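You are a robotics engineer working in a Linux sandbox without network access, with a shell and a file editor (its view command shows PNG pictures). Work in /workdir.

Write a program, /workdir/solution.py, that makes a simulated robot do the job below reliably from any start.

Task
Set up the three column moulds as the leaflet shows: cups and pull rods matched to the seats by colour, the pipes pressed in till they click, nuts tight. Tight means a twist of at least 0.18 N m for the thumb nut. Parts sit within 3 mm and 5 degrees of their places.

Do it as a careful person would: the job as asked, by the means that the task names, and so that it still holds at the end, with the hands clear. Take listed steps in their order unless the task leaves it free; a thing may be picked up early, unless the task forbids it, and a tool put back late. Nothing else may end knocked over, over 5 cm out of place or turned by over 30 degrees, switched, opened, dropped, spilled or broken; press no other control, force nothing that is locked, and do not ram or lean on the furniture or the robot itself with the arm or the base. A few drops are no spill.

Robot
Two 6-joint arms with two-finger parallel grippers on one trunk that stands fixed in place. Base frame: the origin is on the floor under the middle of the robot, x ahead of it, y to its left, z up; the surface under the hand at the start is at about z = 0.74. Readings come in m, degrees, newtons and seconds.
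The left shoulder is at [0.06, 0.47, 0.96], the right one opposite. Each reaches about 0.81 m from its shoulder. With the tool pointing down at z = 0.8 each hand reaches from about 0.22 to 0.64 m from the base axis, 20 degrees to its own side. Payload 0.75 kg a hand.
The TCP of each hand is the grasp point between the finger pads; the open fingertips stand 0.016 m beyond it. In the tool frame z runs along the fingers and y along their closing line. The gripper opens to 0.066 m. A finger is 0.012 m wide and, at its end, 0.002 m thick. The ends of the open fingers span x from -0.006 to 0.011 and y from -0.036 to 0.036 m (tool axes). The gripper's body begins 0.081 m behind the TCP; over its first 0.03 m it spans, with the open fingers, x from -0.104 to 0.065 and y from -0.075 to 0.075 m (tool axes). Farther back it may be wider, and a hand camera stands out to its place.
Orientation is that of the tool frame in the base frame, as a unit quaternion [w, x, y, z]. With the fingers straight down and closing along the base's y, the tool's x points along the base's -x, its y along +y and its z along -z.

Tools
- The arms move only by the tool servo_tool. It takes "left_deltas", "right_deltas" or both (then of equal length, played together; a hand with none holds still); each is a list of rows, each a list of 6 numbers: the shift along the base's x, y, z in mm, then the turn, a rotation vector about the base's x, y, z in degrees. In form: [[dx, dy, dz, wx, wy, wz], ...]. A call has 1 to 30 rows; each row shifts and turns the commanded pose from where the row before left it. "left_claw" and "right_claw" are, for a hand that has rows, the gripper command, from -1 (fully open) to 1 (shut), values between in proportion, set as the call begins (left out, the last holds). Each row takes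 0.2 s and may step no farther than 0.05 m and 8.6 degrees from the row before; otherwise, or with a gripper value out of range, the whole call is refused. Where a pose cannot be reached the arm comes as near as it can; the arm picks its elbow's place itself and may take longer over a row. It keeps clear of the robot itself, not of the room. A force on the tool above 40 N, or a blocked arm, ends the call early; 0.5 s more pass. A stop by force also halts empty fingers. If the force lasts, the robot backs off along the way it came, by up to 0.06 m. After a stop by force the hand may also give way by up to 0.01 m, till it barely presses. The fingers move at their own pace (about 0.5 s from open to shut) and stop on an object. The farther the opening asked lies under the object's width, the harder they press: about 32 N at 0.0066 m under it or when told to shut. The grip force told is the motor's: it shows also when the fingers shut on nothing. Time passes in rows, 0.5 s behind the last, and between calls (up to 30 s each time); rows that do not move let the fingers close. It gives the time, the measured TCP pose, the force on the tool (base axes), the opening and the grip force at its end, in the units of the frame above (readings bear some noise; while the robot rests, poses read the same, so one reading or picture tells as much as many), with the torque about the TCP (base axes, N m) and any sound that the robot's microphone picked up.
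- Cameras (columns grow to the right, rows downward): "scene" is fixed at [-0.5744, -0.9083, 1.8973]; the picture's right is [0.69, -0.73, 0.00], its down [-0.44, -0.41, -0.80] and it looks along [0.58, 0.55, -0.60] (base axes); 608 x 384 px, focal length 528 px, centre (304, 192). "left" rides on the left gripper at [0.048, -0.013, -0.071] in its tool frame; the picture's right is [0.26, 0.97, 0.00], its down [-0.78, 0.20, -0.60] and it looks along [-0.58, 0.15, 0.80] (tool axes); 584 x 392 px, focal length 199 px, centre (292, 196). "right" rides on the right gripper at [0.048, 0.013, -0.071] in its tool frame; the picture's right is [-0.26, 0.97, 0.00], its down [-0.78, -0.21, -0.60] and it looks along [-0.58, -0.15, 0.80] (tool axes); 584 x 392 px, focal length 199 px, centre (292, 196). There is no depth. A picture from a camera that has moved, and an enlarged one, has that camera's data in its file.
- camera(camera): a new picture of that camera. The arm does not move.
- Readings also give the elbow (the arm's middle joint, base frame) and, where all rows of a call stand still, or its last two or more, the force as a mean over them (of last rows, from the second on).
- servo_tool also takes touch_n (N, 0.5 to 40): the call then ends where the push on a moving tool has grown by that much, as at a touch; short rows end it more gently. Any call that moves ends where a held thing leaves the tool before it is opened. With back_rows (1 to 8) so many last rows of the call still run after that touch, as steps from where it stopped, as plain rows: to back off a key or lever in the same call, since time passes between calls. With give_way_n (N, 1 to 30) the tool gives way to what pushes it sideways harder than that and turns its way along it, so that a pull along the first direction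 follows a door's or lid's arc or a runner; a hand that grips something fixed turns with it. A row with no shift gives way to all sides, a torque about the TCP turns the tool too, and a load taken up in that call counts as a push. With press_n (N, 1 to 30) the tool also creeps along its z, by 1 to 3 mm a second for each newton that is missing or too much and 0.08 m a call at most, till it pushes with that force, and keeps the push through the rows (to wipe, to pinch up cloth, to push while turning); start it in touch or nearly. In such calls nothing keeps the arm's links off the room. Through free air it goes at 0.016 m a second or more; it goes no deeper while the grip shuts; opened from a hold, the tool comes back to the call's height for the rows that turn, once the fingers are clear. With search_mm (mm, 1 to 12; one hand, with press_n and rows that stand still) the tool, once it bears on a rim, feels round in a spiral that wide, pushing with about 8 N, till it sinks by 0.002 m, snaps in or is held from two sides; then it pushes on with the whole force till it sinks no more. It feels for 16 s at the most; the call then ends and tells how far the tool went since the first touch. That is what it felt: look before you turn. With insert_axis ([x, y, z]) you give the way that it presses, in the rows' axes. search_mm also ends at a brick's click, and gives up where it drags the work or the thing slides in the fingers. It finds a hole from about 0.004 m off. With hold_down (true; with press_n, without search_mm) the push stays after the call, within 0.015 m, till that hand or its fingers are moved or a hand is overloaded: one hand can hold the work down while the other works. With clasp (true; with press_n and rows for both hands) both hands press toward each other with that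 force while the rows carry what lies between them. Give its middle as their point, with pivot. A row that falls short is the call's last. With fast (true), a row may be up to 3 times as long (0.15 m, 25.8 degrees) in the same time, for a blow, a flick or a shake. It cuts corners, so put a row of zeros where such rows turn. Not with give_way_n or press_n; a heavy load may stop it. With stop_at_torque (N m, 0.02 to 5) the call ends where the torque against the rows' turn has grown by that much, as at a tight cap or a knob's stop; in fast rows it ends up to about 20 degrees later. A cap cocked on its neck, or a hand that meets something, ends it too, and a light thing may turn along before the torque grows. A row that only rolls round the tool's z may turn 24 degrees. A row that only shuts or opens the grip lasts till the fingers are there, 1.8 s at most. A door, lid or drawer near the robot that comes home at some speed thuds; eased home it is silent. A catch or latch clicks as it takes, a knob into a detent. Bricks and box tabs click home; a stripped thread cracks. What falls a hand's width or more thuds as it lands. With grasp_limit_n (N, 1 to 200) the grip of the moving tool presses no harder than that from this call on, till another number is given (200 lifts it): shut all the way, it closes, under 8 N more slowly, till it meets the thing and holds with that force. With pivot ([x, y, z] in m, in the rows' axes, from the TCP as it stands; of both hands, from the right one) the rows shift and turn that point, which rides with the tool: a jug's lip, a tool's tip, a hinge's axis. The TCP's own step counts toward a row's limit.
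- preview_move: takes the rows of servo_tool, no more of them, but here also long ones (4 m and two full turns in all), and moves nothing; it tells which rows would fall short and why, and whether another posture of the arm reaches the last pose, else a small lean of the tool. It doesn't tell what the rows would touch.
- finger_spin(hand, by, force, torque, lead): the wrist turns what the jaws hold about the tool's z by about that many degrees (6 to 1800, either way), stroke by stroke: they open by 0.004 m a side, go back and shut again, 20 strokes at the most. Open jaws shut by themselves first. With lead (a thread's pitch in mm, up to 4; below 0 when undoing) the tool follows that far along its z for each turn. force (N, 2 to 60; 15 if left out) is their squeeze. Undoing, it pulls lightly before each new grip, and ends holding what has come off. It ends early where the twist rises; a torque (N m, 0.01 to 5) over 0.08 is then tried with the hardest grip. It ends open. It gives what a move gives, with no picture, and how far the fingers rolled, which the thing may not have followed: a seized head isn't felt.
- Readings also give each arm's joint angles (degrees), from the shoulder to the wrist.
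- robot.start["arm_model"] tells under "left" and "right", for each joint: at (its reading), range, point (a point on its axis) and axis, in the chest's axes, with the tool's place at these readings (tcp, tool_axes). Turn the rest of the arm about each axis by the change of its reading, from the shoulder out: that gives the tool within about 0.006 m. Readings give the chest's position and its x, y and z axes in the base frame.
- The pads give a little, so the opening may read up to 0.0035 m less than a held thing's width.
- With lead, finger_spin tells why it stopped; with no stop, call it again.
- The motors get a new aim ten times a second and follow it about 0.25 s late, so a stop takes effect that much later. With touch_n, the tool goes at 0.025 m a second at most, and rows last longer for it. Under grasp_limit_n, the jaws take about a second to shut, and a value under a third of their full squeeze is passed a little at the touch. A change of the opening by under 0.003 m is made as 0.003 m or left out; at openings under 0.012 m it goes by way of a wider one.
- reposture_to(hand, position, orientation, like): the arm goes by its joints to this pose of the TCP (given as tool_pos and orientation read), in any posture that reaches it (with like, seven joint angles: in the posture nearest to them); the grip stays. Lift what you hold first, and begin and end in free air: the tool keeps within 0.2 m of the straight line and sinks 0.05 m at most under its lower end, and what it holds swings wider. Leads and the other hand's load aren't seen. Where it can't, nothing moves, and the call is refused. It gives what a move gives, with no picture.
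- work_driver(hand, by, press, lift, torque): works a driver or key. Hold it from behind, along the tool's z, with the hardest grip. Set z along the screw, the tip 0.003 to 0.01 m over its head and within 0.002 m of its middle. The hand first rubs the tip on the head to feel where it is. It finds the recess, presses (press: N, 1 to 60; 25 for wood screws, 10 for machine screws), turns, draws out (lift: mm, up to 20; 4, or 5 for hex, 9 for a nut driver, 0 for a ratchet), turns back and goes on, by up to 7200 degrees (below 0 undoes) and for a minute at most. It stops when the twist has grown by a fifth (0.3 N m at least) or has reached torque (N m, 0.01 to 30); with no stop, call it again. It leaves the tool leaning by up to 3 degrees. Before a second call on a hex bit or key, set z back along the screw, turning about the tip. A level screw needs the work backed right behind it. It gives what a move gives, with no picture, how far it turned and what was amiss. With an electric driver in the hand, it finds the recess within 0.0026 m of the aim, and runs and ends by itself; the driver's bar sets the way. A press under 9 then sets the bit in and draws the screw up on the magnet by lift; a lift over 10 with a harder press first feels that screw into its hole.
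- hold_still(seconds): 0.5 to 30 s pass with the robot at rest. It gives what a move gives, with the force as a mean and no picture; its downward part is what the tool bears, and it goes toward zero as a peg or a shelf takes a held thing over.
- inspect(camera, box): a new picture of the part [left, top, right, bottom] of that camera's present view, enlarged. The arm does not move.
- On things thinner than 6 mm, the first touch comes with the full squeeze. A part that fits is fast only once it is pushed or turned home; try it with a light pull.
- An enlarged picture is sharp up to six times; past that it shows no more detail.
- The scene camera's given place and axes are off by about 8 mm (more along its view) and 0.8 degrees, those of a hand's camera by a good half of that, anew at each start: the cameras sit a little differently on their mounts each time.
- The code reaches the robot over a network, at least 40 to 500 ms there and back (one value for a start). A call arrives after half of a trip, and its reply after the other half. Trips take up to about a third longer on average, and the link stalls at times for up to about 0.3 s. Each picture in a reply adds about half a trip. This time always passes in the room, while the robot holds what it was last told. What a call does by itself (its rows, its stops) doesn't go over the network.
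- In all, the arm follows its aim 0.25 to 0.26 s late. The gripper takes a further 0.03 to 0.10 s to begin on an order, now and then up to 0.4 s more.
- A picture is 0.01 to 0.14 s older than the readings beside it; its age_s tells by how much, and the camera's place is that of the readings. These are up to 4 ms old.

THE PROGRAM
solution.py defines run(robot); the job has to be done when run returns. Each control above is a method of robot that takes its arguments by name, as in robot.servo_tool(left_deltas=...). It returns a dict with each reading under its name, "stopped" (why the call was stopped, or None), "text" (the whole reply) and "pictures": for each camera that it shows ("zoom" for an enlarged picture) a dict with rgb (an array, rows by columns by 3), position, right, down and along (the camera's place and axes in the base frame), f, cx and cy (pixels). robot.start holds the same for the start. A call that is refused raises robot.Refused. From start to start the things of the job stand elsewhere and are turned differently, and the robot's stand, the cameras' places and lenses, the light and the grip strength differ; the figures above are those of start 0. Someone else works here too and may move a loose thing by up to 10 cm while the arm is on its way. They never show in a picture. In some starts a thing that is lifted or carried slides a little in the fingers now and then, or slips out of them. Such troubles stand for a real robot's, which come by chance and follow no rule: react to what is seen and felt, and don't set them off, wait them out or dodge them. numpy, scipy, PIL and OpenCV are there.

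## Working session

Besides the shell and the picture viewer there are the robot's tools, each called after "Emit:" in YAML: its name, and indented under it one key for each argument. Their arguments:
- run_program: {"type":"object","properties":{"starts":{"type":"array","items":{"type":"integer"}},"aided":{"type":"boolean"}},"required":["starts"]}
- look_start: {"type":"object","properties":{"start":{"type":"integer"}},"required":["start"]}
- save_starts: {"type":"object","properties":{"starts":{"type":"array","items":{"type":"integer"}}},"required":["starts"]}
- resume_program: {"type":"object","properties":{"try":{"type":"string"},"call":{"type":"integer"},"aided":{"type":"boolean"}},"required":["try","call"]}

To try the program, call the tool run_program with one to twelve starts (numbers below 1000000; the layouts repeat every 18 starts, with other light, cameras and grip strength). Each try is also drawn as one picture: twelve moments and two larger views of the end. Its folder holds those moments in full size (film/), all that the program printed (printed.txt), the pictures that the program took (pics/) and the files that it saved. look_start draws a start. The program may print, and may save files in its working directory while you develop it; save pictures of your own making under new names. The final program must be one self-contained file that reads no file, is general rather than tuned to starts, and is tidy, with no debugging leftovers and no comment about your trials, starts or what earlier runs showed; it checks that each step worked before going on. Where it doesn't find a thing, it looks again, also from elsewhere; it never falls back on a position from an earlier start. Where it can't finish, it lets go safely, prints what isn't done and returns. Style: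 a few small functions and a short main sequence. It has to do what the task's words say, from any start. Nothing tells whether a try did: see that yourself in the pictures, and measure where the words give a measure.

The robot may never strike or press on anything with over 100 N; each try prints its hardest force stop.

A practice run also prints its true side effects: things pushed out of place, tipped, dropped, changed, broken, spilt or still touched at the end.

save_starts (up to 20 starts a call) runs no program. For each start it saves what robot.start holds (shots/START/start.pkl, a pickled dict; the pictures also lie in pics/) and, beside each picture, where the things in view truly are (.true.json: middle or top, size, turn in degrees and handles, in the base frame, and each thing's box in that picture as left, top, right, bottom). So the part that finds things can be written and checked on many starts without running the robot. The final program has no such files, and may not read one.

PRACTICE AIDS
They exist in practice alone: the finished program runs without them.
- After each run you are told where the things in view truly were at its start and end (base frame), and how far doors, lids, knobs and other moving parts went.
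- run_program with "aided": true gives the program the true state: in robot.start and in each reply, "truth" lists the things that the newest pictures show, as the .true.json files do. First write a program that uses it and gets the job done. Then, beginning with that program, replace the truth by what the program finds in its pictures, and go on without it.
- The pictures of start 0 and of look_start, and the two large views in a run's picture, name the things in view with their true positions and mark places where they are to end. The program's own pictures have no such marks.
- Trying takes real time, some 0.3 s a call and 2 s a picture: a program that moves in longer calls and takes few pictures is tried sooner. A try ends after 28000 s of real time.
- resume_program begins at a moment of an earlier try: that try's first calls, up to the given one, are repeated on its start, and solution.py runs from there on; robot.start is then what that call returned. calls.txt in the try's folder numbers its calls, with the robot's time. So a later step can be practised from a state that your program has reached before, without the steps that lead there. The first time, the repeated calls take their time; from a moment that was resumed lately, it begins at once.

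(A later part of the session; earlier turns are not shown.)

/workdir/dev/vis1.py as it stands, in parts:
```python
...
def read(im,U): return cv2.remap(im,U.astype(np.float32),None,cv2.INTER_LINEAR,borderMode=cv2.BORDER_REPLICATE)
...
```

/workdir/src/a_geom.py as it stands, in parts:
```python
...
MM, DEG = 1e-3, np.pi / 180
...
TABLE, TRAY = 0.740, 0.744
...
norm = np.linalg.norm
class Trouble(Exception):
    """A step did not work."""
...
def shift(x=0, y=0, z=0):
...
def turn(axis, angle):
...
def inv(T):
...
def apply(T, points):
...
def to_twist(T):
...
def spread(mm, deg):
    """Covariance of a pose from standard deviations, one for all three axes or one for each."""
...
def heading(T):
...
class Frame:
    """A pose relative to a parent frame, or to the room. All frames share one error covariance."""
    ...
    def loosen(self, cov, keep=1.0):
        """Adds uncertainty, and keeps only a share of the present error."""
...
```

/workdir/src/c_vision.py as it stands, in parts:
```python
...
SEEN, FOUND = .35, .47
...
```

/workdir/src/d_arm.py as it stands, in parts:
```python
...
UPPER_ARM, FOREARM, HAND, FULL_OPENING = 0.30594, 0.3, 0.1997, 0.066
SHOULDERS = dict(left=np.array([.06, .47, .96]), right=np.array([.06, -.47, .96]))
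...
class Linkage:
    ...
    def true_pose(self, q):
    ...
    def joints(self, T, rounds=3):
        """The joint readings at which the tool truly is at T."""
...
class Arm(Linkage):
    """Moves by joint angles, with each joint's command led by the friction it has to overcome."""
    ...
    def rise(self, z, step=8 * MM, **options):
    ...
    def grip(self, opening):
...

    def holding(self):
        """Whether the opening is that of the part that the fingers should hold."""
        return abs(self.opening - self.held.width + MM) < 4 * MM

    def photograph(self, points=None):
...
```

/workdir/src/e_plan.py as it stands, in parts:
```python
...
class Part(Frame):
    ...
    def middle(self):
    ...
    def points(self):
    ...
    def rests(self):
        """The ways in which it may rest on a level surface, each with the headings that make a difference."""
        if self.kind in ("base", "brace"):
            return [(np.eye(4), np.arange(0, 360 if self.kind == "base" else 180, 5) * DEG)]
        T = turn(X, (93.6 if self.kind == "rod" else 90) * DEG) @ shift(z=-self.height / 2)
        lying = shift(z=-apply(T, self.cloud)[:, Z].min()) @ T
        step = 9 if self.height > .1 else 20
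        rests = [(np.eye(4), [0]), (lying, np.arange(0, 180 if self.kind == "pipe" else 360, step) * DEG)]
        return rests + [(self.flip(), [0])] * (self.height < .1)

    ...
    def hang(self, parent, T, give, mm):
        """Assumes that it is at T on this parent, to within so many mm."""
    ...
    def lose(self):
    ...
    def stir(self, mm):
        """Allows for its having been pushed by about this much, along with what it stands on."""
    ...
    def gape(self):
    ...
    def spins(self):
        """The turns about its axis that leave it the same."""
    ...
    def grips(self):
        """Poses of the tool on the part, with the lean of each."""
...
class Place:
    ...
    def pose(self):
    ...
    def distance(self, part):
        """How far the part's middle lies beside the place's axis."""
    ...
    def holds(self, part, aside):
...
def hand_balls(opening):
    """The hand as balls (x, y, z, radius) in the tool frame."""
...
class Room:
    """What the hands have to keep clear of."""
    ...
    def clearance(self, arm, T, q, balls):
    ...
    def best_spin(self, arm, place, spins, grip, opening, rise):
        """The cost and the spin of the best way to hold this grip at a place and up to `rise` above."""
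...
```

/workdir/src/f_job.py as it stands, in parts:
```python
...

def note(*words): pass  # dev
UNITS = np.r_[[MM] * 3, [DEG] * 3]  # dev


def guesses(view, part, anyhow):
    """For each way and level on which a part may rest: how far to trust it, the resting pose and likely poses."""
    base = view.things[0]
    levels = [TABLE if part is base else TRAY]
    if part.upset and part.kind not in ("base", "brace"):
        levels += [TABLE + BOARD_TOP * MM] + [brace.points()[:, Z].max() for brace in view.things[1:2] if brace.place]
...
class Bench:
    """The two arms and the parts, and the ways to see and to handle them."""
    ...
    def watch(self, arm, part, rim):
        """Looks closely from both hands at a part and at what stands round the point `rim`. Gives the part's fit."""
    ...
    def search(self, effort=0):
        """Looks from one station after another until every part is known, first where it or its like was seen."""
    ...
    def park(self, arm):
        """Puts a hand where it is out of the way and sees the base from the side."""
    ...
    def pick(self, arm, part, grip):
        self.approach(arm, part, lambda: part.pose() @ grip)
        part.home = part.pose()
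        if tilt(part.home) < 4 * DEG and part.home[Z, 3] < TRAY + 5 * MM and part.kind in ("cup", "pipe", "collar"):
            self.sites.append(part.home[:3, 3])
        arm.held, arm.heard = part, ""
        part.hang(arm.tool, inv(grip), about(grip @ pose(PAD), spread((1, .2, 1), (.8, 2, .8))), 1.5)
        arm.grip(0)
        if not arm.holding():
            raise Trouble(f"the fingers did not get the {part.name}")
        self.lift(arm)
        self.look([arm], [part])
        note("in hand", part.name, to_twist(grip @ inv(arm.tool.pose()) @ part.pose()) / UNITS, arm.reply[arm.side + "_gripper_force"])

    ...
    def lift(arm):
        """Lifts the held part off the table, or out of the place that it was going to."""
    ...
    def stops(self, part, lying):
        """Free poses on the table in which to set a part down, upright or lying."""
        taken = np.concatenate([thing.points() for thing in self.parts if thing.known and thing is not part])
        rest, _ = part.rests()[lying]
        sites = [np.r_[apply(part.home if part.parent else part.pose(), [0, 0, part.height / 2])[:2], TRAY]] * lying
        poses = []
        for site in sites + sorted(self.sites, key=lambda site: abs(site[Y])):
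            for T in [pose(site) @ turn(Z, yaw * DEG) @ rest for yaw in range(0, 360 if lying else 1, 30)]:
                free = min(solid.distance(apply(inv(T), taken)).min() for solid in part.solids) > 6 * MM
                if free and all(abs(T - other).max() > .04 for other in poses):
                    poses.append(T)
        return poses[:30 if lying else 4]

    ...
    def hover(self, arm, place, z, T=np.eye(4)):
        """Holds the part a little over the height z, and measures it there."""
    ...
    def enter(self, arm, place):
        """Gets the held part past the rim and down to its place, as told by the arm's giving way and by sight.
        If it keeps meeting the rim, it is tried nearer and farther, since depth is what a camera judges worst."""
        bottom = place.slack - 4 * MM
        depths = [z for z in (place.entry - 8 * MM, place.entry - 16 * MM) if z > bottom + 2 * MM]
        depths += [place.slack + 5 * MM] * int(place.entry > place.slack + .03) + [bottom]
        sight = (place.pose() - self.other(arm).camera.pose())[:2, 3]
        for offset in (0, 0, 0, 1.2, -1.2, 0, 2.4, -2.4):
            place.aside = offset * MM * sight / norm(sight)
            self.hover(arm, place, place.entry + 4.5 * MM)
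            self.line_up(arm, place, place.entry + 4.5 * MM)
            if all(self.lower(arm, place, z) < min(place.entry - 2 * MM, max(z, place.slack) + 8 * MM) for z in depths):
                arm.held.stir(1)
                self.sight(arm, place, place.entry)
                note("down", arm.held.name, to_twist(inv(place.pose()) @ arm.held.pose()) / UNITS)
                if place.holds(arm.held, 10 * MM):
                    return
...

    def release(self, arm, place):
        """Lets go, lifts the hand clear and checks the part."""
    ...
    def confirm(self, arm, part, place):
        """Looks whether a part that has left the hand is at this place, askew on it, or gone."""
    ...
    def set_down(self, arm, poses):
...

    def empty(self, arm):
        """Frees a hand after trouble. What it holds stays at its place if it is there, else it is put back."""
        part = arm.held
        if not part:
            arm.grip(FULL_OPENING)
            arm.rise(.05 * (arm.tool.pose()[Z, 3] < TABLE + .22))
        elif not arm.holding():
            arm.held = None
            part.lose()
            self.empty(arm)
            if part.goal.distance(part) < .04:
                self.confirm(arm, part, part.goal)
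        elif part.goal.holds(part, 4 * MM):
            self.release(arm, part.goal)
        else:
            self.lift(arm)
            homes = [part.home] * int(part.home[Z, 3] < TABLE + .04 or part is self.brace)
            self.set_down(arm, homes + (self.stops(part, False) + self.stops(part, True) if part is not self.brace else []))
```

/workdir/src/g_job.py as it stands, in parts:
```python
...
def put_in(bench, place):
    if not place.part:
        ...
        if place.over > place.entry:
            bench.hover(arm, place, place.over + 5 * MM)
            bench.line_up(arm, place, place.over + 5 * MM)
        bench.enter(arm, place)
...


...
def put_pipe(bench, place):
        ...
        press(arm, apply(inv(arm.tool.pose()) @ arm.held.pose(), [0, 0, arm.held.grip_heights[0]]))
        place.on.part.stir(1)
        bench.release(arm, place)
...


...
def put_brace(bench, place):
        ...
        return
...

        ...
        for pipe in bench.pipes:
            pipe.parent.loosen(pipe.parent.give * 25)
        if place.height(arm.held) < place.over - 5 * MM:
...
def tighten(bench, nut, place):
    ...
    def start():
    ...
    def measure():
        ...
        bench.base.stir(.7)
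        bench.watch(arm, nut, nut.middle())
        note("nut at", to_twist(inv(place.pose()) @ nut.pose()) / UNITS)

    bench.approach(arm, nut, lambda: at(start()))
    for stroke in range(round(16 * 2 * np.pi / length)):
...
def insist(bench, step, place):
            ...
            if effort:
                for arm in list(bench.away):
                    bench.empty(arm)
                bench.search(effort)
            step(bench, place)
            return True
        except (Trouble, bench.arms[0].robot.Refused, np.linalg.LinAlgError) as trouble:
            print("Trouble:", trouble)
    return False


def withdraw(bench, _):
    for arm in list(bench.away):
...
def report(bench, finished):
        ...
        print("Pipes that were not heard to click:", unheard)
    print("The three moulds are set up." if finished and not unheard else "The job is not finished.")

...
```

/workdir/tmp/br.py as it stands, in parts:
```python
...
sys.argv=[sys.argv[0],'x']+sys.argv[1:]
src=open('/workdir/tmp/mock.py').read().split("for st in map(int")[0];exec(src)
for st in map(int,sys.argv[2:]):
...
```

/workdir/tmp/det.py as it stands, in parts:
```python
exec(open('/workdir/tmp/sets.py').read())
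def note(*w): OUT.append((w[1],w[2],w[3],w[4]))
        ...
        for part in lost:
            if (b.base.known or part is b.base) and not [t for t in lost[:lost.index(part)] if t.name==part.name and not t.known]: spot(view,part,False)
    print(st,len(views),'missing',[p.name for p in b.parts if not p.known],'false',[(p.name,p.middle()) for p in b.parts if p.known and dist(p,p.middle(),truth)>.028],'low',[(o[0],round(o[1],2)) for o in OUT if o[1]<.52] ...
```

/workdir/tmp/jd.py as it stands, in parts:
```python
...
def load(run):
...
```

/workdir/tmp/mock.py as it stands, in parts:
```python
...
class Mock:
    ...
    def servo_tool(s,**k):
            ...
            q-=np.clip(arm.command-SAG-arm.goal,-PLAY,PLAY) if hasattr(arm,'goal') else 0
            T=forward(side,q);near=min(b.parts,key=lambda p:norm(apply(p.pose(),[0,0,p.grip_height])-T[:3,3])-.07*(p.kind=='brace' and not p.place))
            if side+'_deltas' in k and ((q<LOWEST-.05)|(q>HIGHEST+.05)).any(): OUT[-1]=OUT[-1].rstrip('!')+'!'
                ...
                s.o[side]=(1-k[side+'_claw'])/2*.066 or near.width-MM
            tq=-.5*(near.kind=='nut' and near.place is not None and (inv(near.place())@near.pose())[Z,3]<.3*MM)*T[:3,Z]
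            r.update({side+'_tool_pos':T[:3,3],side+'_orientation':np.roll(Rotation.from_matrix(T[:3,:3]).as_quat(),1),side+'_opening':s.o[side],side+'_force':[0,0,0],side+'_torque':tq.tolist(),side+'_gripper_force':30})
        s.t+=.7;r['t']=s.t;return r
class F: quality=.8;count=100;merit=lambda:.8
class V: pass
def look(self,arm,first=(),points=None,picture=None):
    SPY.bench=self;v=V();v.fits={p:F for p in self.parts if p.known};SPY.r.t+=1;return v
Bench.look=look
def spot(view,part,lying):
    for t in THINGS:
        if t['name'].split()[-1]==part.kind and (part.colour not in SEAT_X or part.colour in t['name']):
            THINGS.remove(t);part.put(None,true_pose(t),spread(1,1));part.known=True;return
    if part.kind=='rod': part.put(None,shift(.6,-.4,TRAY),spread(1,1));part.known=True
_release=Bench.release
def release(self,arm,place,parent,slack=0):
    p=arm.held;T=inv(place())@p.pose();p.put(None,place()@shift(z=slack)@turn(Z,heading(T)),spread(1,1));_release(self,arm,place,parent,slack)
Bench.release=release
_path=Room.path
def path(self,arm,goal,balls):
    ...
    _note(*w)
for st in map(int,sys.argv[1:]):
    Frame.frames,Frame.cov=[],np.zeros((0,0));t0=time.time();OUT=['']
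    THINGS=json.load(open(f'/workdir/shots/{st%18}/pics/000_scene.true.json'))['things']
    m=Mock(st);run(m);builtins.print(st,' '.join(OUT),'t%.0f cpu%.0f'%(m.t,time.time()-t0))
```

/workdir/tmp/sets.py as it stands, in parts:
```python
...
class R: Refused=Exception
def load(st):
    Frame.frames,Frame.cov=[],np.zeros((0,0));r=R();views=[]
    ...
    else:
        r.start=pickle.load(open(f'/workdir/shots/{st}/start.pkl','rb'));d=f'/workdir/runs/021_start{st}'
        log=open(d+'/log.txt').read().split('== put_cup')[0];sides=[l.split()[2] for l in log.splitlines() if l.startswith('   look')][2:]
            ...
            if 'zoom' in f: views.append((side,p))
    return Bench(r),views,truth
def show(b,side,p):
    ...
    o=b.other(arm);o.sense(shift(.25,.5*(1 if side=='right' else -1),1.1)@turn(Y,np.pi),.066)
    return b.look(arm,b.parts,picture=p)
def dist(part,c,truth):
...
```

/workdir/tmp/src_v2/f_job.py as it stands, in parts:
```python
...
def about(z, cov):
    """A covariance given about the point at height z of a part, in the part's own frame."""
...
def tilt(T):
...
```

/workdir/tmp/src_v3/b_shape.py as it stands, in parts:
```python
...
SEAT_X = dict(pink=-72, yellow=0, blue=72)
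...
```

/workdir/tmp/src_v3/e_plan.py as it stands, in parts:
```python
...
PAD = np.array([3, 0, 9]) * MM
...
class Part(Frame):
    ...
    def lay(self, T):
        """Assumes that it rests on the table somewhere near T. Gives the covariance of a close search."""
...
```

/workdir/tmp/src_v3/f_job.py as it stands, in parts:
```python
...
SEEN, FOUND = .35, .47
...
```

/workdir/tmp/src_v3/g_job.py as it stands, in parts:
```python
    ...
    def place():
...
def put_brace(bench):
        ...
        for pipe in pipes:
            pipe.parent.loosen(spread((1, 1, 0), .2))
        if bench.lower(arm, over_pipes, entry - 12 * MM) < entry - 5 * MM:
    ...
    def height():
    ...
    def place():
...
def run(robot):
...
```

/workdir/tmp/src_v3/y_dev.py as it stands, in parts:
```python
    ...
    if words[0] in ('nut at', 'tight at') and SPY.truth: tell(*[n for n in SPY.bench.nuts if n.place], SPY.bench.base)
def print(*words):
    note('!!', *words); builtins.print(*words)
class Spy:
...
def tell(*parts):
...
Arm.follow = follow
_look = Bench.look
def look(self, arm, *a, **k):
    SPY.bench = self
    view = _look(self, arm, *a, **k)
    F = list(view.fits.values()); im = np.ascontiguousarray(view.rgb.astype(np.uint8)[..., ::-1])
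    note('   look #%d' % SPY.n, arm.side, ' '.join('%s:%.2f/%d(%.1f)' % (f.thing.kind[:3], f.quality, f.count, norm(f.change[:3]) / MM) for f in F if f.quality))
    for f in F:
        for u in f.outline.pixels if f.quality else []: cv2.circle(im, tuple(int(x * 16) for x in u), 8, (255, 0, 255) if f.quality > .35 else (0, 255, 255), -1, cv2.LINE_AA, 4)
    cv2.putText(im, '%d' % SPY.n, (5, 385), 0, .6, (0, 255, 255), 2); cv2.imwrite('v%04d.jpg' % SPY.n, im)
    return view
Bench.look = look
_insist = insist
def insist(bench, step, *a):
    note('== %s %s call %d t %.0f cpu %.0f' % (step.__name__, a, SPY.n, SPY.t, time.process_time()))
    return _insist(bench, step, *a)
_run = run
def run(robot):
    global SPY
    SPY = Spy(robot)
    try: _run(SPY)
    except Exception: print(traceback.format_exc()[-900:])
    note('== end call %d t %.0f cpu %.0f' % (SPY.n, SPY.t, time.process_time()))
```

```bash
cd /workdir; python3 - <<'EOF'
def sub(f,a,b,n=1):
    s=open(f).read(); assert a in s,(f,a); open(f,'w').write(s.replace(a,b,n))
F,G='src/f_job.py','src/g_job.py'
sub('src/d_arm.py','''    def holding(self):
        """Whether the opening is that of the part that the fingers should hold."""
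        return abs(self.opening - self.held.width + MM) < 4 * MM
''','''    def holding(self):
        return self.held and self.opening > self.held.width / 2
''')
sub(F,'''        part.home = part.pose()
        if tilt(part.home) < 4 * DEG and part.home[Z, 3] < TRAY + 5 * MM and part.kind in ("cup", "pipe", "collar"):
            self.sites.append(part.home[:3, 3])
        arm.held, arm.heard = part, ""
        part.hang(arm.tool, inv(grip), about(grip @ pose(PAD), spread((1, .2, 1), (.8, 2, .8))), 1.5)
        arm.grip(0)
        if not arm.holding():
            raise Trouble(f"the fingers did not get the {part.name}")
''','''        if part.goal.distance(part) > .04:
            part.home = part.pose()
            if tilt(part.home) < 4 * DEG and part.home[Z, 3] < TRAY + 5 * MM and part.kind in ("cup", "pipe", "collar"):
                self.sites.append(part.home[:3, 3])
        arm.grip(0)
        if abs(arm.opening - part.width + MM) > 4 * MM:
            part.lose()
            raise Trouble(f"the fingers did not get the {part.name}")
        arm.held, arm.heard = part, ""
        part.hang(arm.tool, inv(grip), about(grip @ pose(PAD), spread((1, .2, 1), (.8, 2, .8))), 1.5)
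''')
sub(F,'''        taken = np.concatenate([thing.points() for thing in self.parts if thing.known and thing is not part])
        rest, _ = part.rests()[lying]
''','''        room, rest, cloud = Room(self.parts, part), part.rests()[lying][0], np.r_[part.cloud, part.cloud * (.4, .4, 1)]
''')
sub(F,'''                free = min(solid.distance(apply(inv(T), taken)).min() for solid in part.solids) > 6 * MM
''','''                free = all(solid.distance(apply(back @ T, cloud)).min() > 6 * MM for solid, back, _ in room.solids)
''')
sub(F,'if place.holds(arm.held, 10 * MM):','if place.holds(arm.held, 10 * MM) or "snap" in arm.heard:')
s=open(F).read(); i=s.index('    def empty(self, arm):')
s=s[:i]+'''    def empty(self, arm):
        """Frees a hand. What it holds stays at its place if it is there, else it is put back."""
        part = arm.held
        if not arm.holding():
            if part:
                part.lose()
            arm.held = None
            arm.grip(min(FULL_OPENING, arm.opening + 18 * MM))
            if arm.tool.pose()[Z, 3] < TABLE + .22:
                arm.rise(.05)
        elif part.goal.holds(part, 4 * MM):
            self.release(arm, part.goal)
        else:
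            self.lift(arm)
            self.set_down(arm, [part.home] + ([] if part is self.brace else self.stops(part, False) + self.stops(part, True)))

    def recover(self, effort):
        """Frees the hands and looks for what is lost, first at its place if it was lost close to it."""
        for arm in list(self.away):
            self.empty(arm)
        for part in self.parts:
            if self.base.known and not part.known and part.goal and part.goal.distance(part) < .04:
                self.confirm(self.arms[0], part, part.goal)
        self.search(effort)


'''
open(F,'w').write(s)
sub(G,'''                for arm in list(bench.away):
                    bench.empty(arm)
                bench.search(effort)
''','''                bench.recover(effort)
''')
sub(G,'''            bench.hover(arm, place, place.over + 5 * MM)
''','')
sub(G,'place.on.part.stir(1)','place.on.part.loosen(spread((1, 1, 0), 0))')
sub(G,'pipe.parent.loosen(pipe.parent.give * 25)','pipe.parent.loosen(spread((1, 1, 0), .2))')
sub(G,'''        bench.watch(arm, nut, nut.middle())
        note("nut at", to_twist(inv(place.pose()) @ nut.pose()) / UNITS)

''','''        fit = bench.watch(arm, nut, nut.middle())
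        note("nut at", to_twist(inv(place.pose()) @ nut.pose()) / UNITS)
        if fit.quality < SEEN:
            nut.place = place.part = None
            nut.lose()
            raise Trouble("a nut is not on its stud")

    nut.loosen(spread((0, 0, .3), (0, 0, 8)))
''')
sub(G,'''    for arm in list(bench.away):
        bench.park(arm)


def report(bench, finished):
    missing = [part.name for part in bench.parts[1:] if not part.place]
''','''    for arm in list(bench.away):
        if arm.held:
            bench.empty(arm)
        bench.park(arm)


def report(bench, finished):
    """Looks the stand over from both sides and prints what is not done."""
    fits = bench.look(bench.arms, points=bench.base.points() + [[[0, 0, 0]], [[0, 0, .1]]], others=len(bench.parts))[1]
    missing = [part.name for part in bench.parts[1:] if not part.place or fits[part].count > 40 and fits[part].quality < .2]
''')
sub(G,'if finished and not unheard else','if finished and not missing and not unheard else')
sub(G,'points=bench.base.points() + [[[0, 0, 0]], [[0, 0, .1]]]','points=np.r_[bench.base.points(), bench.base.points() + [0, 0, .1]]')
# dev
s=open('src/y_dev.py').read()
a=s.index('def note(*words):'); b=s.index('def print(*words):')
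s=s[:a]+'''def note(*words):
    global LOG
    LOG = LOG or open('log.txt', 'w')
    builtins.print(*[round(float(w), 2) if isinstance(w, float) else w for w in words], file=LOG, flush=True)
    if words[0] in ('released', 'lined up', 'down', 'in hand') and SPY and SPY.truth:
        held = [a.held for a in SPY.bench.arms if a.held] or [sys._getframe(1).f_locals['part']]
        tell(held[0])
    if words[0] in ('nut at', 'tight at') and SPY.truth: tell(sys._getframe(1).f_locals['nut'], SPY.bench.base)
'''+s[b:]
a=s.index('_look = Bench.look'); b=s.index('_insist = insist')
s=s[:a]+'''_look = Bench.look
def look(self, arms, *a, **k):
    SPY.bench = self
    views, fits = _look(self, arms, *a, **k)
    F = [f for f in fits.values() if f.quality]
    note('   look #%d' % SPY.n, *[arm.side for arm in arms], ' '.join('%s:%.2f/%s(%.1f)' % (f.thing.kind[:3], f.quality, '+'.join(str(o.count) for o in f.outlines), norm(f.change[:3]) / MM) for f in F))
    for i, view in enumerate(views):
        im, n = np.ascontiguousarray(view.rgb.astype(np.uint8)[..., ::-1]), SPY.n + i + 1 - len(views)
        for f in F:
            for o in f.outlines:
                for u in o.pixels if o.view is view else []: cv2.circle(im, tuple(int(x * 16) for x in u), 8, (255, 0, 255) if f.quality > .35 else (0, 255, 255), -1, cv2.LINE_AA, 4)
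        cv2.putText(im, '%d' % n, (5, 385), 0, .6, (0, 255, 255), 2); cv2.imwrite('v%04d.jpg' % n, im)
    return views, fits
Bench.look = look
'''+s[b:]
s=s.replace("note('== %s %s call %d t %.0f cpu %.0f' % (step.__name__, a, SPY.n","note('== %s %s call %d t %.0f cpu %.0f' % (step.__name__, a[0] and a[0].parts[0].name, SPY.n")
s=s.replace("    SPY = Spy(robot)\n","    SPY = Spy(robot)\n    pickle.dump({**robot.start, 'pictures': {k: {a: b for a, b in p.items() if a != 'rgb'} for k, p in robot.start['pictures'].items()}}, open('start.pkl', 'wb'))\n")
s=s.replace("    note('== end call %d t %.0f cpu %.0f' % (SPY.n, SPY.t, time.process_time()))","    import resource; note('== end call %d t %.0f cpu %.0f mem %.0f' % (SPY.n, SPY.t, time.process_time(), resource.getrusage(0).ru_maxrss / 1000))")
open('src/y_dev.py','w').write(s)
# mock
s=open('tmp/mock.py').read()
s=s.replace("apply(p.pose(),[0,0,p.grip_height])","apply(p.pose(),[0,0,p.grip_heights[0]])").replace("(inv(near.place())@near.pose())[Z,3]<.3*MM","near.place.height(near)<.6*MM")
a=s.index('class F:'); b=s.index('_path=Room.path')
s=s[:a]+'''class F: quality=.8;count=100;merit=lambda:.8
def look(self,arms,first=(),points=None,others=0):
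    SPY.bench=self;SPY.r.t+=len(arms);return [None]*len(arms),{p:F for p in self.parts if p.known}
Bench.look=look
def spot(view,part,anyhow,least):
    if part.upset: part.lay(DROP(part));part.known=True;return
    for t in THINGS:
        if t['name'].split()[-1]==part.kind and (part.colour not in SEAT_X or part.colour in t['name']):
            THINGS.remove(t);part.lay(true_pose(t));part.known=True;return
    if part.kind=='rod': part.lay(shift(.6,-.4,TRAY));part.known=True
_lower=Bench.lower
def lower(arm,place,z): return _lower(arm,place,max(z,place.slack*(arm.held.kind=='nut')))
Bench.lower=staticmethod(lower)
'''+s[b:]
s=s.replace("    Frame.frames,Frame.cov=[],np.zeros((0,0));t0","    Frame.frames,Frame.cov=[],np.zeros((0,0));t0")
s=s.replace("for st in map(int,sys.argv[1:]):","for st in map(int,sys.argv[1:]) if __name__=='__main__' else []:")
open('tmp/mock.py','w').write(s)
EOF
./build y_dev.py && (timeout 500 python3 tmp/mock.py 0 1 2 3 4 5 6 7 8 2>&1 | cut -c1-330 | head -40 > tmp/o1 & timeout 500 python3 tmp/mock.py 9 10 11 12 13 14 15 16 17 2>&1 | cut -c1-330| head -40 > tmp/o2; wait; cat tmp/o1 tmp/o2)
```

```text
Traceback (most recent call last):
  File "<string>", line 1604, in run
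  File "<string>", line 1533, in run
  File "<string>", line 1533, in <genexpr>
  File "<string>", line 1598, in insist
  File "<string>", line 1505, in insist
  File "<string>", line 1347, in put_pipe
  File "<string>", line 1298, in take_to
  File "<string>", line 1141, in fetch
  File "<string>", line 1129, in route
  File "<string>", line 1104, in stops
  File "<string>", line 749, in rests
TypeError: can't multiply sequence by non-int of type 'numpy.bool'

0  cu:r-24(1) cu:r12(0) cu:r12(0) t127 cpu9
Traceback (most recent call last):
  File "<string>", line 1604, in run
  File "<string>", line 1533, in run
  File "<string>", line 1533, in <genexpr>
  File "<string>", line 1598, in insist
  File "<string>", line 1505, in insist
  File "<string>", line 1347, in put_pipe
  File "<string>", line 1298, in take_to
  File "<string>", line 1141, in fetch
  File "<string>", line 1129, in route
  File "<string>", line 1104, in stops
  File "<string>", line 749, in rests
TypeError: can't multiply sequence by non-int of type 'numpy.bool'

1  cu:r24(1) cu:r12(0) cu:r12(0) t120 cpu7
Traceback (most recent call last):
  File "<string>", line 1604, in run
  File "<string>", line 1533, in run
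  File "<string>", line 1533, in <genexpr>
  File "<string>", line 1598, in insist
  File "<string>", line 1505, in insist
  File "<string>", line 1347, in put_pipe
  File "<string>", line 1298, in take_to
  File "<string>", line 1141, in fetch
  File "<string>", line 1129, in route
Traceback (most recent call last):
  File "<string>", line 1604, in run
  File "<string>", line 1533, in run
  File "<string>", line 1533, in <genexpr>
  File "<string>", line 1598, in insist
  File "<string>", line 1505, in insist
  File "<string>", line 1347, in put_pipe
  File "<string>", line 1298, in take_to
  File "<string>", line 1141, in fetch
  File "<string>", line 1129, in route
  File "<string>", line 1104, in stops
  File "<string>", line 749, in rests
TypeError: can't multiply sequence by non-int of type 'numpy.bool'

9  cu:r24(1) cu:r12(0) cu:r12(0) t120 cpu6
Traceback (most recent call last):
  File "<string>", line 1604, in run
  File "<string>", line 1533, in run
  File "<string>", line 1533, in <genexpr>
  File "<string>", line 1598, in insist
  File "<string>", line 1505, in insist
  File "<string>", line 1347, in put_pipe
  File "<string>", line 1298, in take_to
  File "<string>", line 1141, in fetch
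  File "<string>", line 1129, in route
  File "<string>", line 1104, in stops
  File "<string>", line 749, in rests
TypeError: can't multiply sequence by non-int of type 'numpy.bool'

10  cu:r12(0) cu:r0(0) cu:r12(0) t117 cpu6
Traceback (most recent call last):
  File "<string>", line 1604, in run
  File "<string>", line 1533, in run
  File "<string>", line 1533, in <genexpr>
  File "<string>", line 1598, in insist
  File "<string>", line 1505, in insist
  File "<string>", line 1347, in put_pipe
  File "<string>", line 1298, in take_to
  File "<string>", line 1141, in fetch
  File "<string>", line 1129, in route
```

```bash
cd /workdir; sed -i 's/return rests + \[(self.flip(), \[0\])\] \* (self.height < .1)/return rests + [(self.flip(), [0])] * int(self.height < .1)/' src/e_plan.py; cat > tmp/mk <<'EOF'
#!/bin/bash
cd /workdir; ./build y_dev.py && (timeout 550 python3 tmp/mock.py 0 1 2 3 4 5 6 7 8 2>&1 | cut -c1-330 | head -20 > tmp/o1 & timeout 550 python3 tmp/mock.py 9 10 11 12 13 14 15 16 17 2>&1 | cut -c1-330| head -20 > tmp/o2; wait; cat tmp/o1 tmp/o2)
EOF
chmod +x tmp/mk; tmp/mk
```

```text
The three moulds are set up.
0  cu:r-24(1) cu:r12(0) cu:r12(0) pi:l0R(5) GAP1(3,33) pi:r12(0) pi:l-36(4) pi:l-24(3) GAP1(4,24) br:r0(4) nu:l-36(6) [l12/90(-1)] nu:r0(1) [r0/90(-2)] ro:r48(4) ro:r-36(2) ro:r24(1) co:r-36(5) co:l-48(6) co:l-24(2) t1320 cpu57
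The three moulds are set up.
1  cu:r24(1) cu:r12(0) cu:r12(0) pi:l24R(5) pi:r0(0) pi:l12R(5) pi:r12(0) pi:l-36(4) br:r-12(2) nu:l-36(6) [l24/45(3)] nu:r0(1) [r0/90(-2)] ro:r-36(3) ro:r-36(2) ro:r24(1) co:r36(3) co:l24R(7) co:r-24(2) co:l48(5) t1463 cpu56
The three moulds are set up.
2  cu:r-12(1) cu:r12(0) cu:r12(0) pi:l12R(5) pi:r12(0) pi:l12R(5) pi:r12(0) pi:l-36(4) br:r-12(1) nu:r-36(6) [l24/45(3)] nu:r0(1) [r0/90(-2)] ro:r-36(3) ro:r-24(2) ro:r24(1) co:r36(3) co:l24R(7) co:r-24(2) co:l48(5) t1463 cpu60
The three moulds are set up.
3  cu:r24(1) cu:r12(0) cu:r12(0) pi:l12R(5) pi:r12(0) pi:l12R(6) pi:r12(1) pi:l-36(5) br:r12(2) nu:r48(6) [l24/45(4)] nu:r0(1) [r0/90(-2)] ro:r-36(3) ro:r-36(2) ro:r24(1) co:r36(3) co:l24R(7) co:r-24(2) co:l48(5) t1453 cpu63
The three moulds are set up.
4  cu:r-36(3) cu:r-24(1) cu:r12(1) pi:l12R(5) pi:r12(0) pi:l-48(7) pi:l36(4) br:r-24(2) nu:l24(3) [l24/45(3)] nu:r0(1) [r0/90(-2)] ro:r-48(6) ro:r-36(2) ro:r24(1) co:l0R(6) co:r24(1) co:l60(8) co:l-36(4) t1422 cpu49
The three moulds are set up.
5  cu:l12(1) cu:l24(1) cu:l-36(3) pi:l-36(4) pi:l24(2) pi:l12(1) br:r60(14) nu:l-12(3) [l0/90(-2)] nu:r12(2) [r12/45(1)] ro:r24R(7) ro:l36(2) ro:r-60(7) ro:r48(4) co:l-48(5) co:l-36(4) co:l24(2) t1393 cpu32
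The three moulds are set up.
6  cu:r-24(2) cu:r-24(1) cu:r12(1) pi:l12R(6) pi:r12(1) pi:l12R(7) pi:r24(2) pi:l48(7) br:r-24(15) GAP-1(40,0) GAP-1(0,23) nu:r60(9) [l36/45(6)] nu:r-12(2) [r0/90(-1)] ro:r48(5) ro:r-36(3) ro:r36(2) co:l12R(7) co:r24(1) co:r-48(7) co:l48(6) t1451 cpu45
The three moulds are set up.
7  cu:r24(1) cu:r12(0) cu:r12(0) pi:l24R(5) pi:r0(0) pi:l12R(5) pi:r12(0) pi:l-36(6) GAP3(3,25) br:r0(2) nu:l24(4) [l24/45(4)] nu:r0(1) [r0/90(-2)] ro:r-36(4) ro:r-36(2) ro:r24(1) co:r36(3) co:l12R(7) co:r-24(2) co:l48(5) t1443 cpu59
The three moulds are set up.
8  cu:l24(1) cu:r24(1) cu:r36(4) pi:l0R(5) pi:r12(0) pi:l-36(4) pi:l-24(2) br:r24(4) nu:l12(2) [l12/90(-1)] nu:r-12(2) [r0/90(-2)] ro:r12R(7) ro:l36(2) ro:r-48(4) ro:r-36(2) co:l0R(6) co:r24(1) co:l-48(5) co:l24(2) t1356 cpu44
The three moulds are set up.
9  cu:r24(1) cu:r12(0) cu:r12(0) pi:l12R(5) pi:r12(0) pi:l12R(6) pi:r12(1) pi:l-36(5) br:r-24(2) nu:r0R(8) nu:l24(3) [l24/45(4)] nu:r0(1) [r0/90(-2)] ro:r-48(5) ro:r-36(2) ro:r24(1) co:r36(3) co:l12R(7) co:r-24(2) co:l48(5) t1464 cpu56
The three moulds are set up.
10  cu:r12(0) cu:r0(0) cu:r12(0) pi:l24R(5) pi:r0(0) pi:l12R(5) pi:r12(0) pi:l-36(9) GAP0(1,25) br:r0(1) nu:r-36(5) [l24/45(3)] nu:r0(1) [r0/90(-2)] ro:r36(2) ro:r-24(1) ro:r24(1) co:r36(4) co:l12R(7) co:r-12(2) co:l-48(5) t1458 cpu51
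The three moulds are set up.
11  cu:r24(1) cu:r12(0) cu:r12(0) pi:l24R(5) pi:r0(0) pi:l12R(5) pi:r12(0) pi:l-36(7) br:r0(2) nu:l48(8) [l36/45(6)] nu:r0(1) [r0/90(-2)] ro:r-36(5) ro:r-36(2) ro:r24(1) co:r24(2) co:r-48(7) co:l48(5) t1397 cpu55
The three moulds are set up.
12  cu:r24(1) cu:r12(0) cu:r12(0) pi:l24R(5) GAP1(4,33) pi:r0(0) pi:l12R(5) pi:r12(0) pi:l-72R(10) pi:r-24(2) br:r0(2) nu:r-12R(8) nu:l24(3) [l24/45(3)] nu:r0(1) [r0/90(-2)] ro:r36(4) ro:r-36(2) ro:r24(1) co:r36(3) co:l12R(7) co:r-24(2) co:l-48(5) t1516 cpu54
The three moulds are set up.
13  cu:r24(1) cu:r12(0) cu:r12(0) pi:l12R(5) pi:r0(0) pi:l-36(4) pi:l-12(1) br:r0(2) nu:l-24(5) [l0/90(-2)] nu:r0(1) [r0/90(-2)] ro:r48(4) ro:r-36(2) ro:r24(1) co:r-36(5) co:l-48(6) co:l24(2) t1291 cpu37
The three moulds are set up.
14  cu:r24(1) cu:r12(0) cu:r12(0) pi:l12R(5) pi:r12(0) pi:l12R(6) pi:r12(1) pi:l-36(7) br:r-12(2) nu:r0R(10) nu:l36(5) [l36/45(6)] nu:r0(1) [r0/90(-2)] ro:r-48(5) ro:r-36(2) ro:r24(1) co:r36(3) co:l12R(7) co:r-24(2) co:l-48(6) t1488 cpu52
The three moulds are set up.
15  cu:r24(1) cu:r12(0) cu:r12(0) pi:l24R(5) pi:r0(0) pi:l12R(5) pi:r12(0) pi:l36(4) br:r-12(1) nu:r0R(8) nu:l24(3) [l24/90(2)] nu:r0(1) [r0/90(-2)] ro:r36(4) ro:r-24(2) ro:r24(1) co:r-36(4) co:l24R(7) co:r-24(2) co:l-36(5) t1400 cpu46
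The three moulds are set up.
16  cu:l-12(0) cu:l12(0) cu:l-24(2) pi:l-36(4) pi:l24(2) pi:l12(0) br:r-36(13) GAP1(40,2) GAP-2(2,23) nu:l12(2) [l0/90(-2)] nu:r12(2) [r12/45(1)] ro:r24R(6) ro:l24(1) ro:r-60(7) ro:r48(5) co:l-48(5) co:l-24(3) co:l12(1) t1364 cpu37
The three moulds are set up.
17  cu:r24(1) cu:r12(0) cu:r12(0) pi:l24R(5) pi:r0(0) pi:l12R(6) pi:r12(1) pi:l-36(7) br:r0(3) nu:l-36(6) [l36/45(6)] nu:r0(1) [r0/90(-2)] ro:r48(4) ro:r-36(2) ro:r24(1) co:r36(3) co:l24R(7) co:r-24(2) co:l-48(5) t1447 cpu59
```

```bash
cd /workdir; cat > tmp/br.py <<'EOF'
import sys
exec(open('/workdir/tmp/mock.py').read().replace("__name__=='__main__'","0"))
_route=Bench.route
def route(self,part,place,fussy):
    if part.kind=='brace':
        builtins.print('base',self.base.middle()/MM,'brace',part.middle()/MM,heading(part.pose())/DEG,'rods',[r.middle()[:2]/MM for r in self.rods.values()],'nuts',[r.middle()[:2]/MM for r in self.nuts])
        room=Room(self.parts,part);L=[]
        for arm in self.arms:
            for lean,grip in part.grips():
                row=[]
                for T,o,rise in((part.pose(),part.gape(),.04),(place.pose(),part.width+.006,place.over+.02)):
                    c,s=room.best_spin(arm,T,part.spins(),grip,o,rise)
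                    if s is not None:
                        P=T@turn(Z,s)@grip;q=arm.joints(P);row.append((c,room.clearance(arm,P,q,hand_balls(o))/MM,q/DEG))
                if len(row)==2:L.append((row[0][0]+row[1][0]+(lean/DEG/30)**2+20*abs(apply(grip,PAD)[X]),arm.side,round(lean/DEG),round(apply(grip,PAD)[X]/MM),row))
        for l in sorted(L,key=lambda l:l[0])[:5]:builtins.print('  %.1f'%l[0],*l[1:4],*['| %.1f gap %.0f %s'%(c,g,q.round()) for c,g,q in l[4]])
        raise KeyboardInterrupt
    return _route(self,part,place,fussy)
Bench.route=route
for st in map(int,sys.argv[1:]):
    Frame.frames,Frame.cov=[],np.zeros((0,0));OUT=['']
    THINGS=json.load(open(f'/workdir/shots/{st%18}/pics/000_scene.true.json'))['things']
    try:run(Mock(st))
    except KeyboardInterrupt:pass
EOF
python3 tmp/br.py 5 6 16 2>&1 | cut -c1-250 | head -30; python3 - <<'EOF'
import cv2,numpy as np
ims=[cv2.imread(f'/workdir/shots/{s}/pics/000_scene.png') for s in (5,6,16,8)]
cv2.imwrite('/workdir/tmp/a.png',np.vstack([np.hstack(ims[:2]),np.hstack(ims[2:])]))
EOF
```

```text
base [522.  52. 803.] brace [ 485. -198.  749.] -178.0 rods [array([ 598., -273.]), array([ 378., -279.]), array([ 488., -276.])] nuts [array([308., -97.]), array([393., -78.])]
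  13.8 right 60 -72 | 5.9 gap 7 [  57.   52.  114. -117.   52.  165.] | 2.5 gap 10 [  31.   59.   62.   77.   46. -106.]
  13.9 right -36 72 | 10.0 gap 2 [ 49.  43. 109. -86.  26. -53.] | 1.0 gap 10 [ 36.  61.  46.  34.  53. 115.]
  14.6 right 48 -72 | 8.9 gap 3 [  53.   46.  112. -108.   37.  151.] | 1.7 gap 9 [ 34.  59.  55.  54.  46. -84.]
  16.8 right 36 -72 | 12.8 gap -0 [ 49.  43. 108. -84.  25. 124.] | 1.1 gap 10 [ 36.  61.  45.  33.  53. -64.]
  23.2 right 48 -18 | 15.2 gap -1 [  46.   49.  104. -108.   33.  144.] | 5.1 gap 5 [ 38.  67.  39.  47.  48. -72.]
base [ 554. -103.  803.] brace [ 525. -352.  749.] -173.0 rods [array([ 643., -416.]), array([ 425., -443.]), array([ 581., -428.])] nuts [array([ 351., -243.]), array([ 443., -228.])]
  15.4 right -24 0 | 8.7 gap 4 [13. 71. 41.  2. 91.  6.] | 6.1 gap 10 [ 29.  66.  32.  23.  73. 109.]
  17.4 right -24 18 | 13.0 gap 4 [13. 77. 30.  2. 97.  6.] | 3.4 gap 12 [ 27.  64.  36.  23.  72. 107.]
  17.9 right 12 -54 | 10.3 gap 5 [ 16.  41. 101.  -4.  27.  13.] | 6.3 gap 12 [ 28.  65.  32.  11.  79. -68.]
base [499.  54. 803.] brace [ 494. -194.  749.] -178.0 rods [array([ 606., -269.]), array([ 387., -276.]), array([ 544., -275.])] nuts [array([294., -86.]), array([393., -78.])]
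  13.1 right -36 72 | 8.9 gap 2 [ 49.  44. 107. -84.  25. -56.] | 1.3 gap 10 [ 36.  62.  44.  36.  58. 108.]
  13.2 right 60 -72 | 5.4 gap 8 [  56.   52.  112. -117.   52.  164.] | 2.3 gap 10 [  31.   61.   58.   73.   53. -106.]
  13.9 right 48 -72 | 8.3 gap 4 [  52.   46.  110. -107.   37.  150.] | 1.7 gap 9 [ 33.  61.  52.  54.  53. -88.]
  16.6 right 36 -72 | 12.3 gap 1 [ 48.  43. 106. -82.  25. 121.] | 1.5 gap 10 [ 36.  62.  43.  35.  59. -71.]
  22.2 right 48 -18 | 13.9 gap 0 [  46.   50.  102. -106.   32.  142.] | 5.4 gap 5 [ 38.  68.  37.  49.  54. -78.]
```

View /workdir/tmp/a.png

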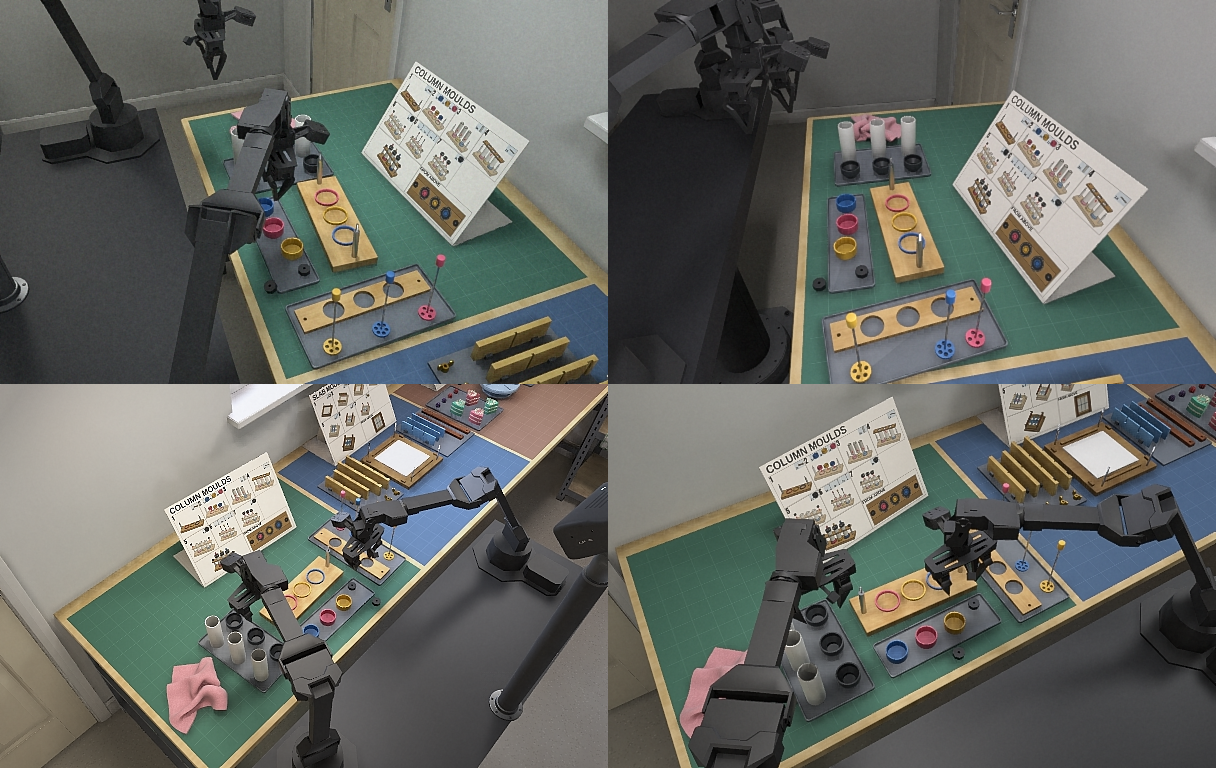

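```bash
cd /workdir; cat > tmp/rt.py <<'EOF'
import sys
exec(open('/workdir/tmp/mock.py').read().replace("__name__=='__main__'","0"))
_fetch=Bench.fetch;rng=np.random.default_rng(1)
def fetch(self,place,fussy):
    part=[p for p in place.parts if not p.place][0]
    if part.kind not in DONE and part.kind!='brace' and (part.kind!='pipe' or sum(bool(p.place) for p in place.parts)==1):
        DONE.add(part.kind);T0=part.pose();room=Room(self.parts,part);out=[];t0=time.time()
        if part.kind in('cup','pipe','collar'): self.sites.append(T0[:3,3])
        for k in range(5):
            while 1:
                rest=part.rests()[1+(k%2)*(part.height<.1)][0]
                xy=T0[:2,3]+rng.uniform()*(place.pose()-T0)[:2,3]+rng.normal(size=2)*.05
                T=shift(*xy,TRAY)@turn(Z,rng.uniform(0,7))@rest
                if xy[0]>.28 and all(s.distance(apply(b@T,np.r_[part.cloud,part.cloud*(.4,.4,1)])).min()>.003 for s,b,_ in room.solids):break
            part.lay(T);c,_,i,e,stop=self.route(part,place,fussy)
            out.append('%s%.0f%s'%('F' if tilt(T)>2 else 'L',c,'' if stop is None else 'u' if tilt(stop)<1 else 'l')+('(%.0f,%.0f,%.0f)'%(*xy*1000,np.arctan2(T[1,2],T[0,2])/DEG) if c>30 else ''))
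        if part.kind in('cup','pipe','collar'): self.sites.pop()
        part.lay(T0);builtins.print(st,part.kind,*out,'%.0fs'%(time.time()-t0),flush=True)
    return _fetch(self,place,fussy)
Bench.fetch=fetch
for st in map(int,sys.argv[1:]):
    Frame.frames,Frame.cov=[],np.zeros((0,0));OUT=[''];DONE=set()
    THINGS=json.load(open(f'/workdir/shots/{st%18}/pics/000_scene.true.json'))['things']
    run(Mock(st))
EOF
(timeout 560 python3 tmp/rt.py 0 5 2>&1 | cut -c1-250 | head -30 > tmp/o1 & timeout 560 python3 tmp/rt.py 6 13 2>&1 | cut -c1-250 | head -30 > tmp/o2; wait; cat tmp/o1 tmp/o2)
```

```text
0 cup L9 F13l L9 F15l L11 25s
0 pipe L8u L10u L5 L5 L7 9s
0 nut L13l F16l L6 F16l L11l 22s
0 rod L10 L7 L19u L11 L11l 13s
0 collar L12 F13l L9 F14l L21l 51s
The three moulds are set up.
5 cup L7 F15l L7 F15l L5 15s
5 pipe L5 L3 L5 L8u L8 8s
5 nut L6 F15l L10u F13l L14 12s
5 rod L11u Linf(632,-225,-38) L13u Linf(594,-36,-103) L15u 17s
5 collar L8 F12l L14 F15l L11 29s
The three moulds are set up.
6 cup L13 F21l L12 F20l L19 16s
6 pipe L8u L9 L9u L9u L13u 13s
6 nut L13l F15l L8 F16l L21 16s
6 rod Linf(683,-426,-83) L10 Linf(560,-365,57) Linf(634,-426,-63) L8 21s
6 collar L5 F13l L9u F13l L9u 23s
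The three moulds are set up.
13 cup L7 F28l L17 F20l L7 20s
13 pipe L8u L17u L7u L8u L7u 17s
13 nut L7 F20l L19l Finf(424,131,146) L21l 20s
13 rod L14 Linf(541,-425,153) L14l L7 L13l 29s
13 collar L11u F14l L9 F14l L12u 36s
The three moulds are set up.
```

```bash
cd /workdir; python3 - <<'EOF'
s=open('tmp/sets.py').read()
s=s.replace("    return Bench(r),views,truth","    Arm.photograph=lambda self,points=None:NEXT.pop(0)\n    NEXT.extend(r.start['pictures'][k] for k in SHOULDERS)\n    return Bench(r),views,truth")
s=s.replace("def load(st):","NEXT=[];Bench.look=_look\ndef load(st):")
s=s.replace("    return b.look(arm,b.parts,picture=p)","    NEXT.append(p);return b.look([arm],others=20)[0][0]")
s=s.replace("d=f'/workdir/runs/021_start{st}'","d=f'/workdir/runs/02{2 if st==8 else 1}_start{st}'")
open('tmp/sets.py','w').write(s)
s=open('tmp/det.py').read()
s=s.replace("spot(view,part,False)","spot(view,part,False,FOUND)")
open('tmp/det.py','w').write(s)
EOF
(timeout 560 python3 tmp/det.py 0 1 3 5 8 13 18 19 20 2>&1 | cut -c1-250 | head -30 > tmp/o1 & timeout 560 python3 tmp/det.py 21 22 23 24 25 26 27 28 30 2>&1 | cut -c1-250 | head -30 > tmp/o2; wait; cat tmp/o1 tmp/o2)
```

```text
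0 3 missing ['pipe', 'pipe', 'yellow rod'] false [('pink rod', array([ 0.3 , -0.38,  0.83]))] low [] 28s
1 2 missing ['pipe', 'pipe'] false [('pink rod', array([ 0.35, -0.43,  0.83])), ('yellow rod', array([ 0.58, -0.43,  0.83]))] low [('pipe', np.float64(0.5)), ('blue rod', np.float64(0.51))] 24s
3 7 missing [] false [('pink rod', array([ 0.32, -0.42,  0.83])), ('yellow rod', array([ 0.54, -0.42,  0.83]))] low [('collar', np.float64(0.51))] 27s
5 4 missing [] false [] low [] 29s
8 96 missing ['nut'] false [('pink rod', array([ 0.34, -0.33,  0.83])), ('yellow rod', array([ 0.43, -0.31,  0.83])), ('blue rod', array([ 0.56, -0.33,  0.83]))] low [('yellow rod', np.float64(0.5)), ('blue rod', np.float64(0.49))] 148s
13 5 missing ['nut'] false [('pipe', array([ 0.28, -0.12,  0.8 ])), ('pink rod', array([ 0.31, -0.37,  0.83])), ('yellow rod', array([ 0.53, -0.39,  0.83]))] low [('pink rod', np.float64(0.5)), ('yellow rod', np.float64(0.5))] 26s
18 4 missing ['pipe'] false [] low [('pink cup', np.float64(0.49))] 33s
19 4 missing [] false [] low [] 31s
20 4 missing ['yellow rod'] false [('pink rod', array([ 0.36, -0.42,  0.83]))] low [('pipe', np.float64(0.52))] 33s
21 4 missing ['blue rod'] false [('pink rod', array([ 0.43, -0.42,  0.83]))] low [] 36s
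22 4 missing ['yellow rod', 'nut'] false [('pink rod', array([ 0.38, -0.37,  0.83])), ('blue rod', array([ 0.49, -0.37,  0.83]))] low [] 37s
23 4 missing ['brace', 'pink rod', 'yellow rod', 'blue rod', 'nut', 'nut'] false [] low [] 40s
24 4 missing ['yellow rod', 'blue rod'] false [('pink rod', array([ 0.43, -0.44,  0.83]))] low [('pink rod', np.float64(0.47)), ('pipe', np.float64(0.49)), ('pipe', np.float64(0.51))] 34s
25 4 missing ['pipe'] false [] low [] 32s
26 4 missing ['nut'] false [('pink cup', array([ 0.36, -0.06,  0.76])), ('yellow cup', array([0.37, 0.02, 0.76]))] low [('base', np.float64(0.51)), ('pink cup', np.float64(0.51)), ('pink rod', np.float64(0.48))] 34s
27 4 missing ['blue rod'] false [('pink rod', array([ 0.43, -0.41,  0.83]))] low [] 30s
28 4 missing ['base', 'brace', 'pink cup', 'yellow cup', 'blue cup', 'collar', 'collar', 'collar', 'pipe', 'pipe', 'pipe', 'pink rod', 'yellow rod', 'blue rod', 'nut', 'nut'] false [] low [] 24s
30 4 missing ['pipe', 'yellow rod'] false [('pink rod', array([ 0.39, -0.43,  0.83]))] low [] 37s
```

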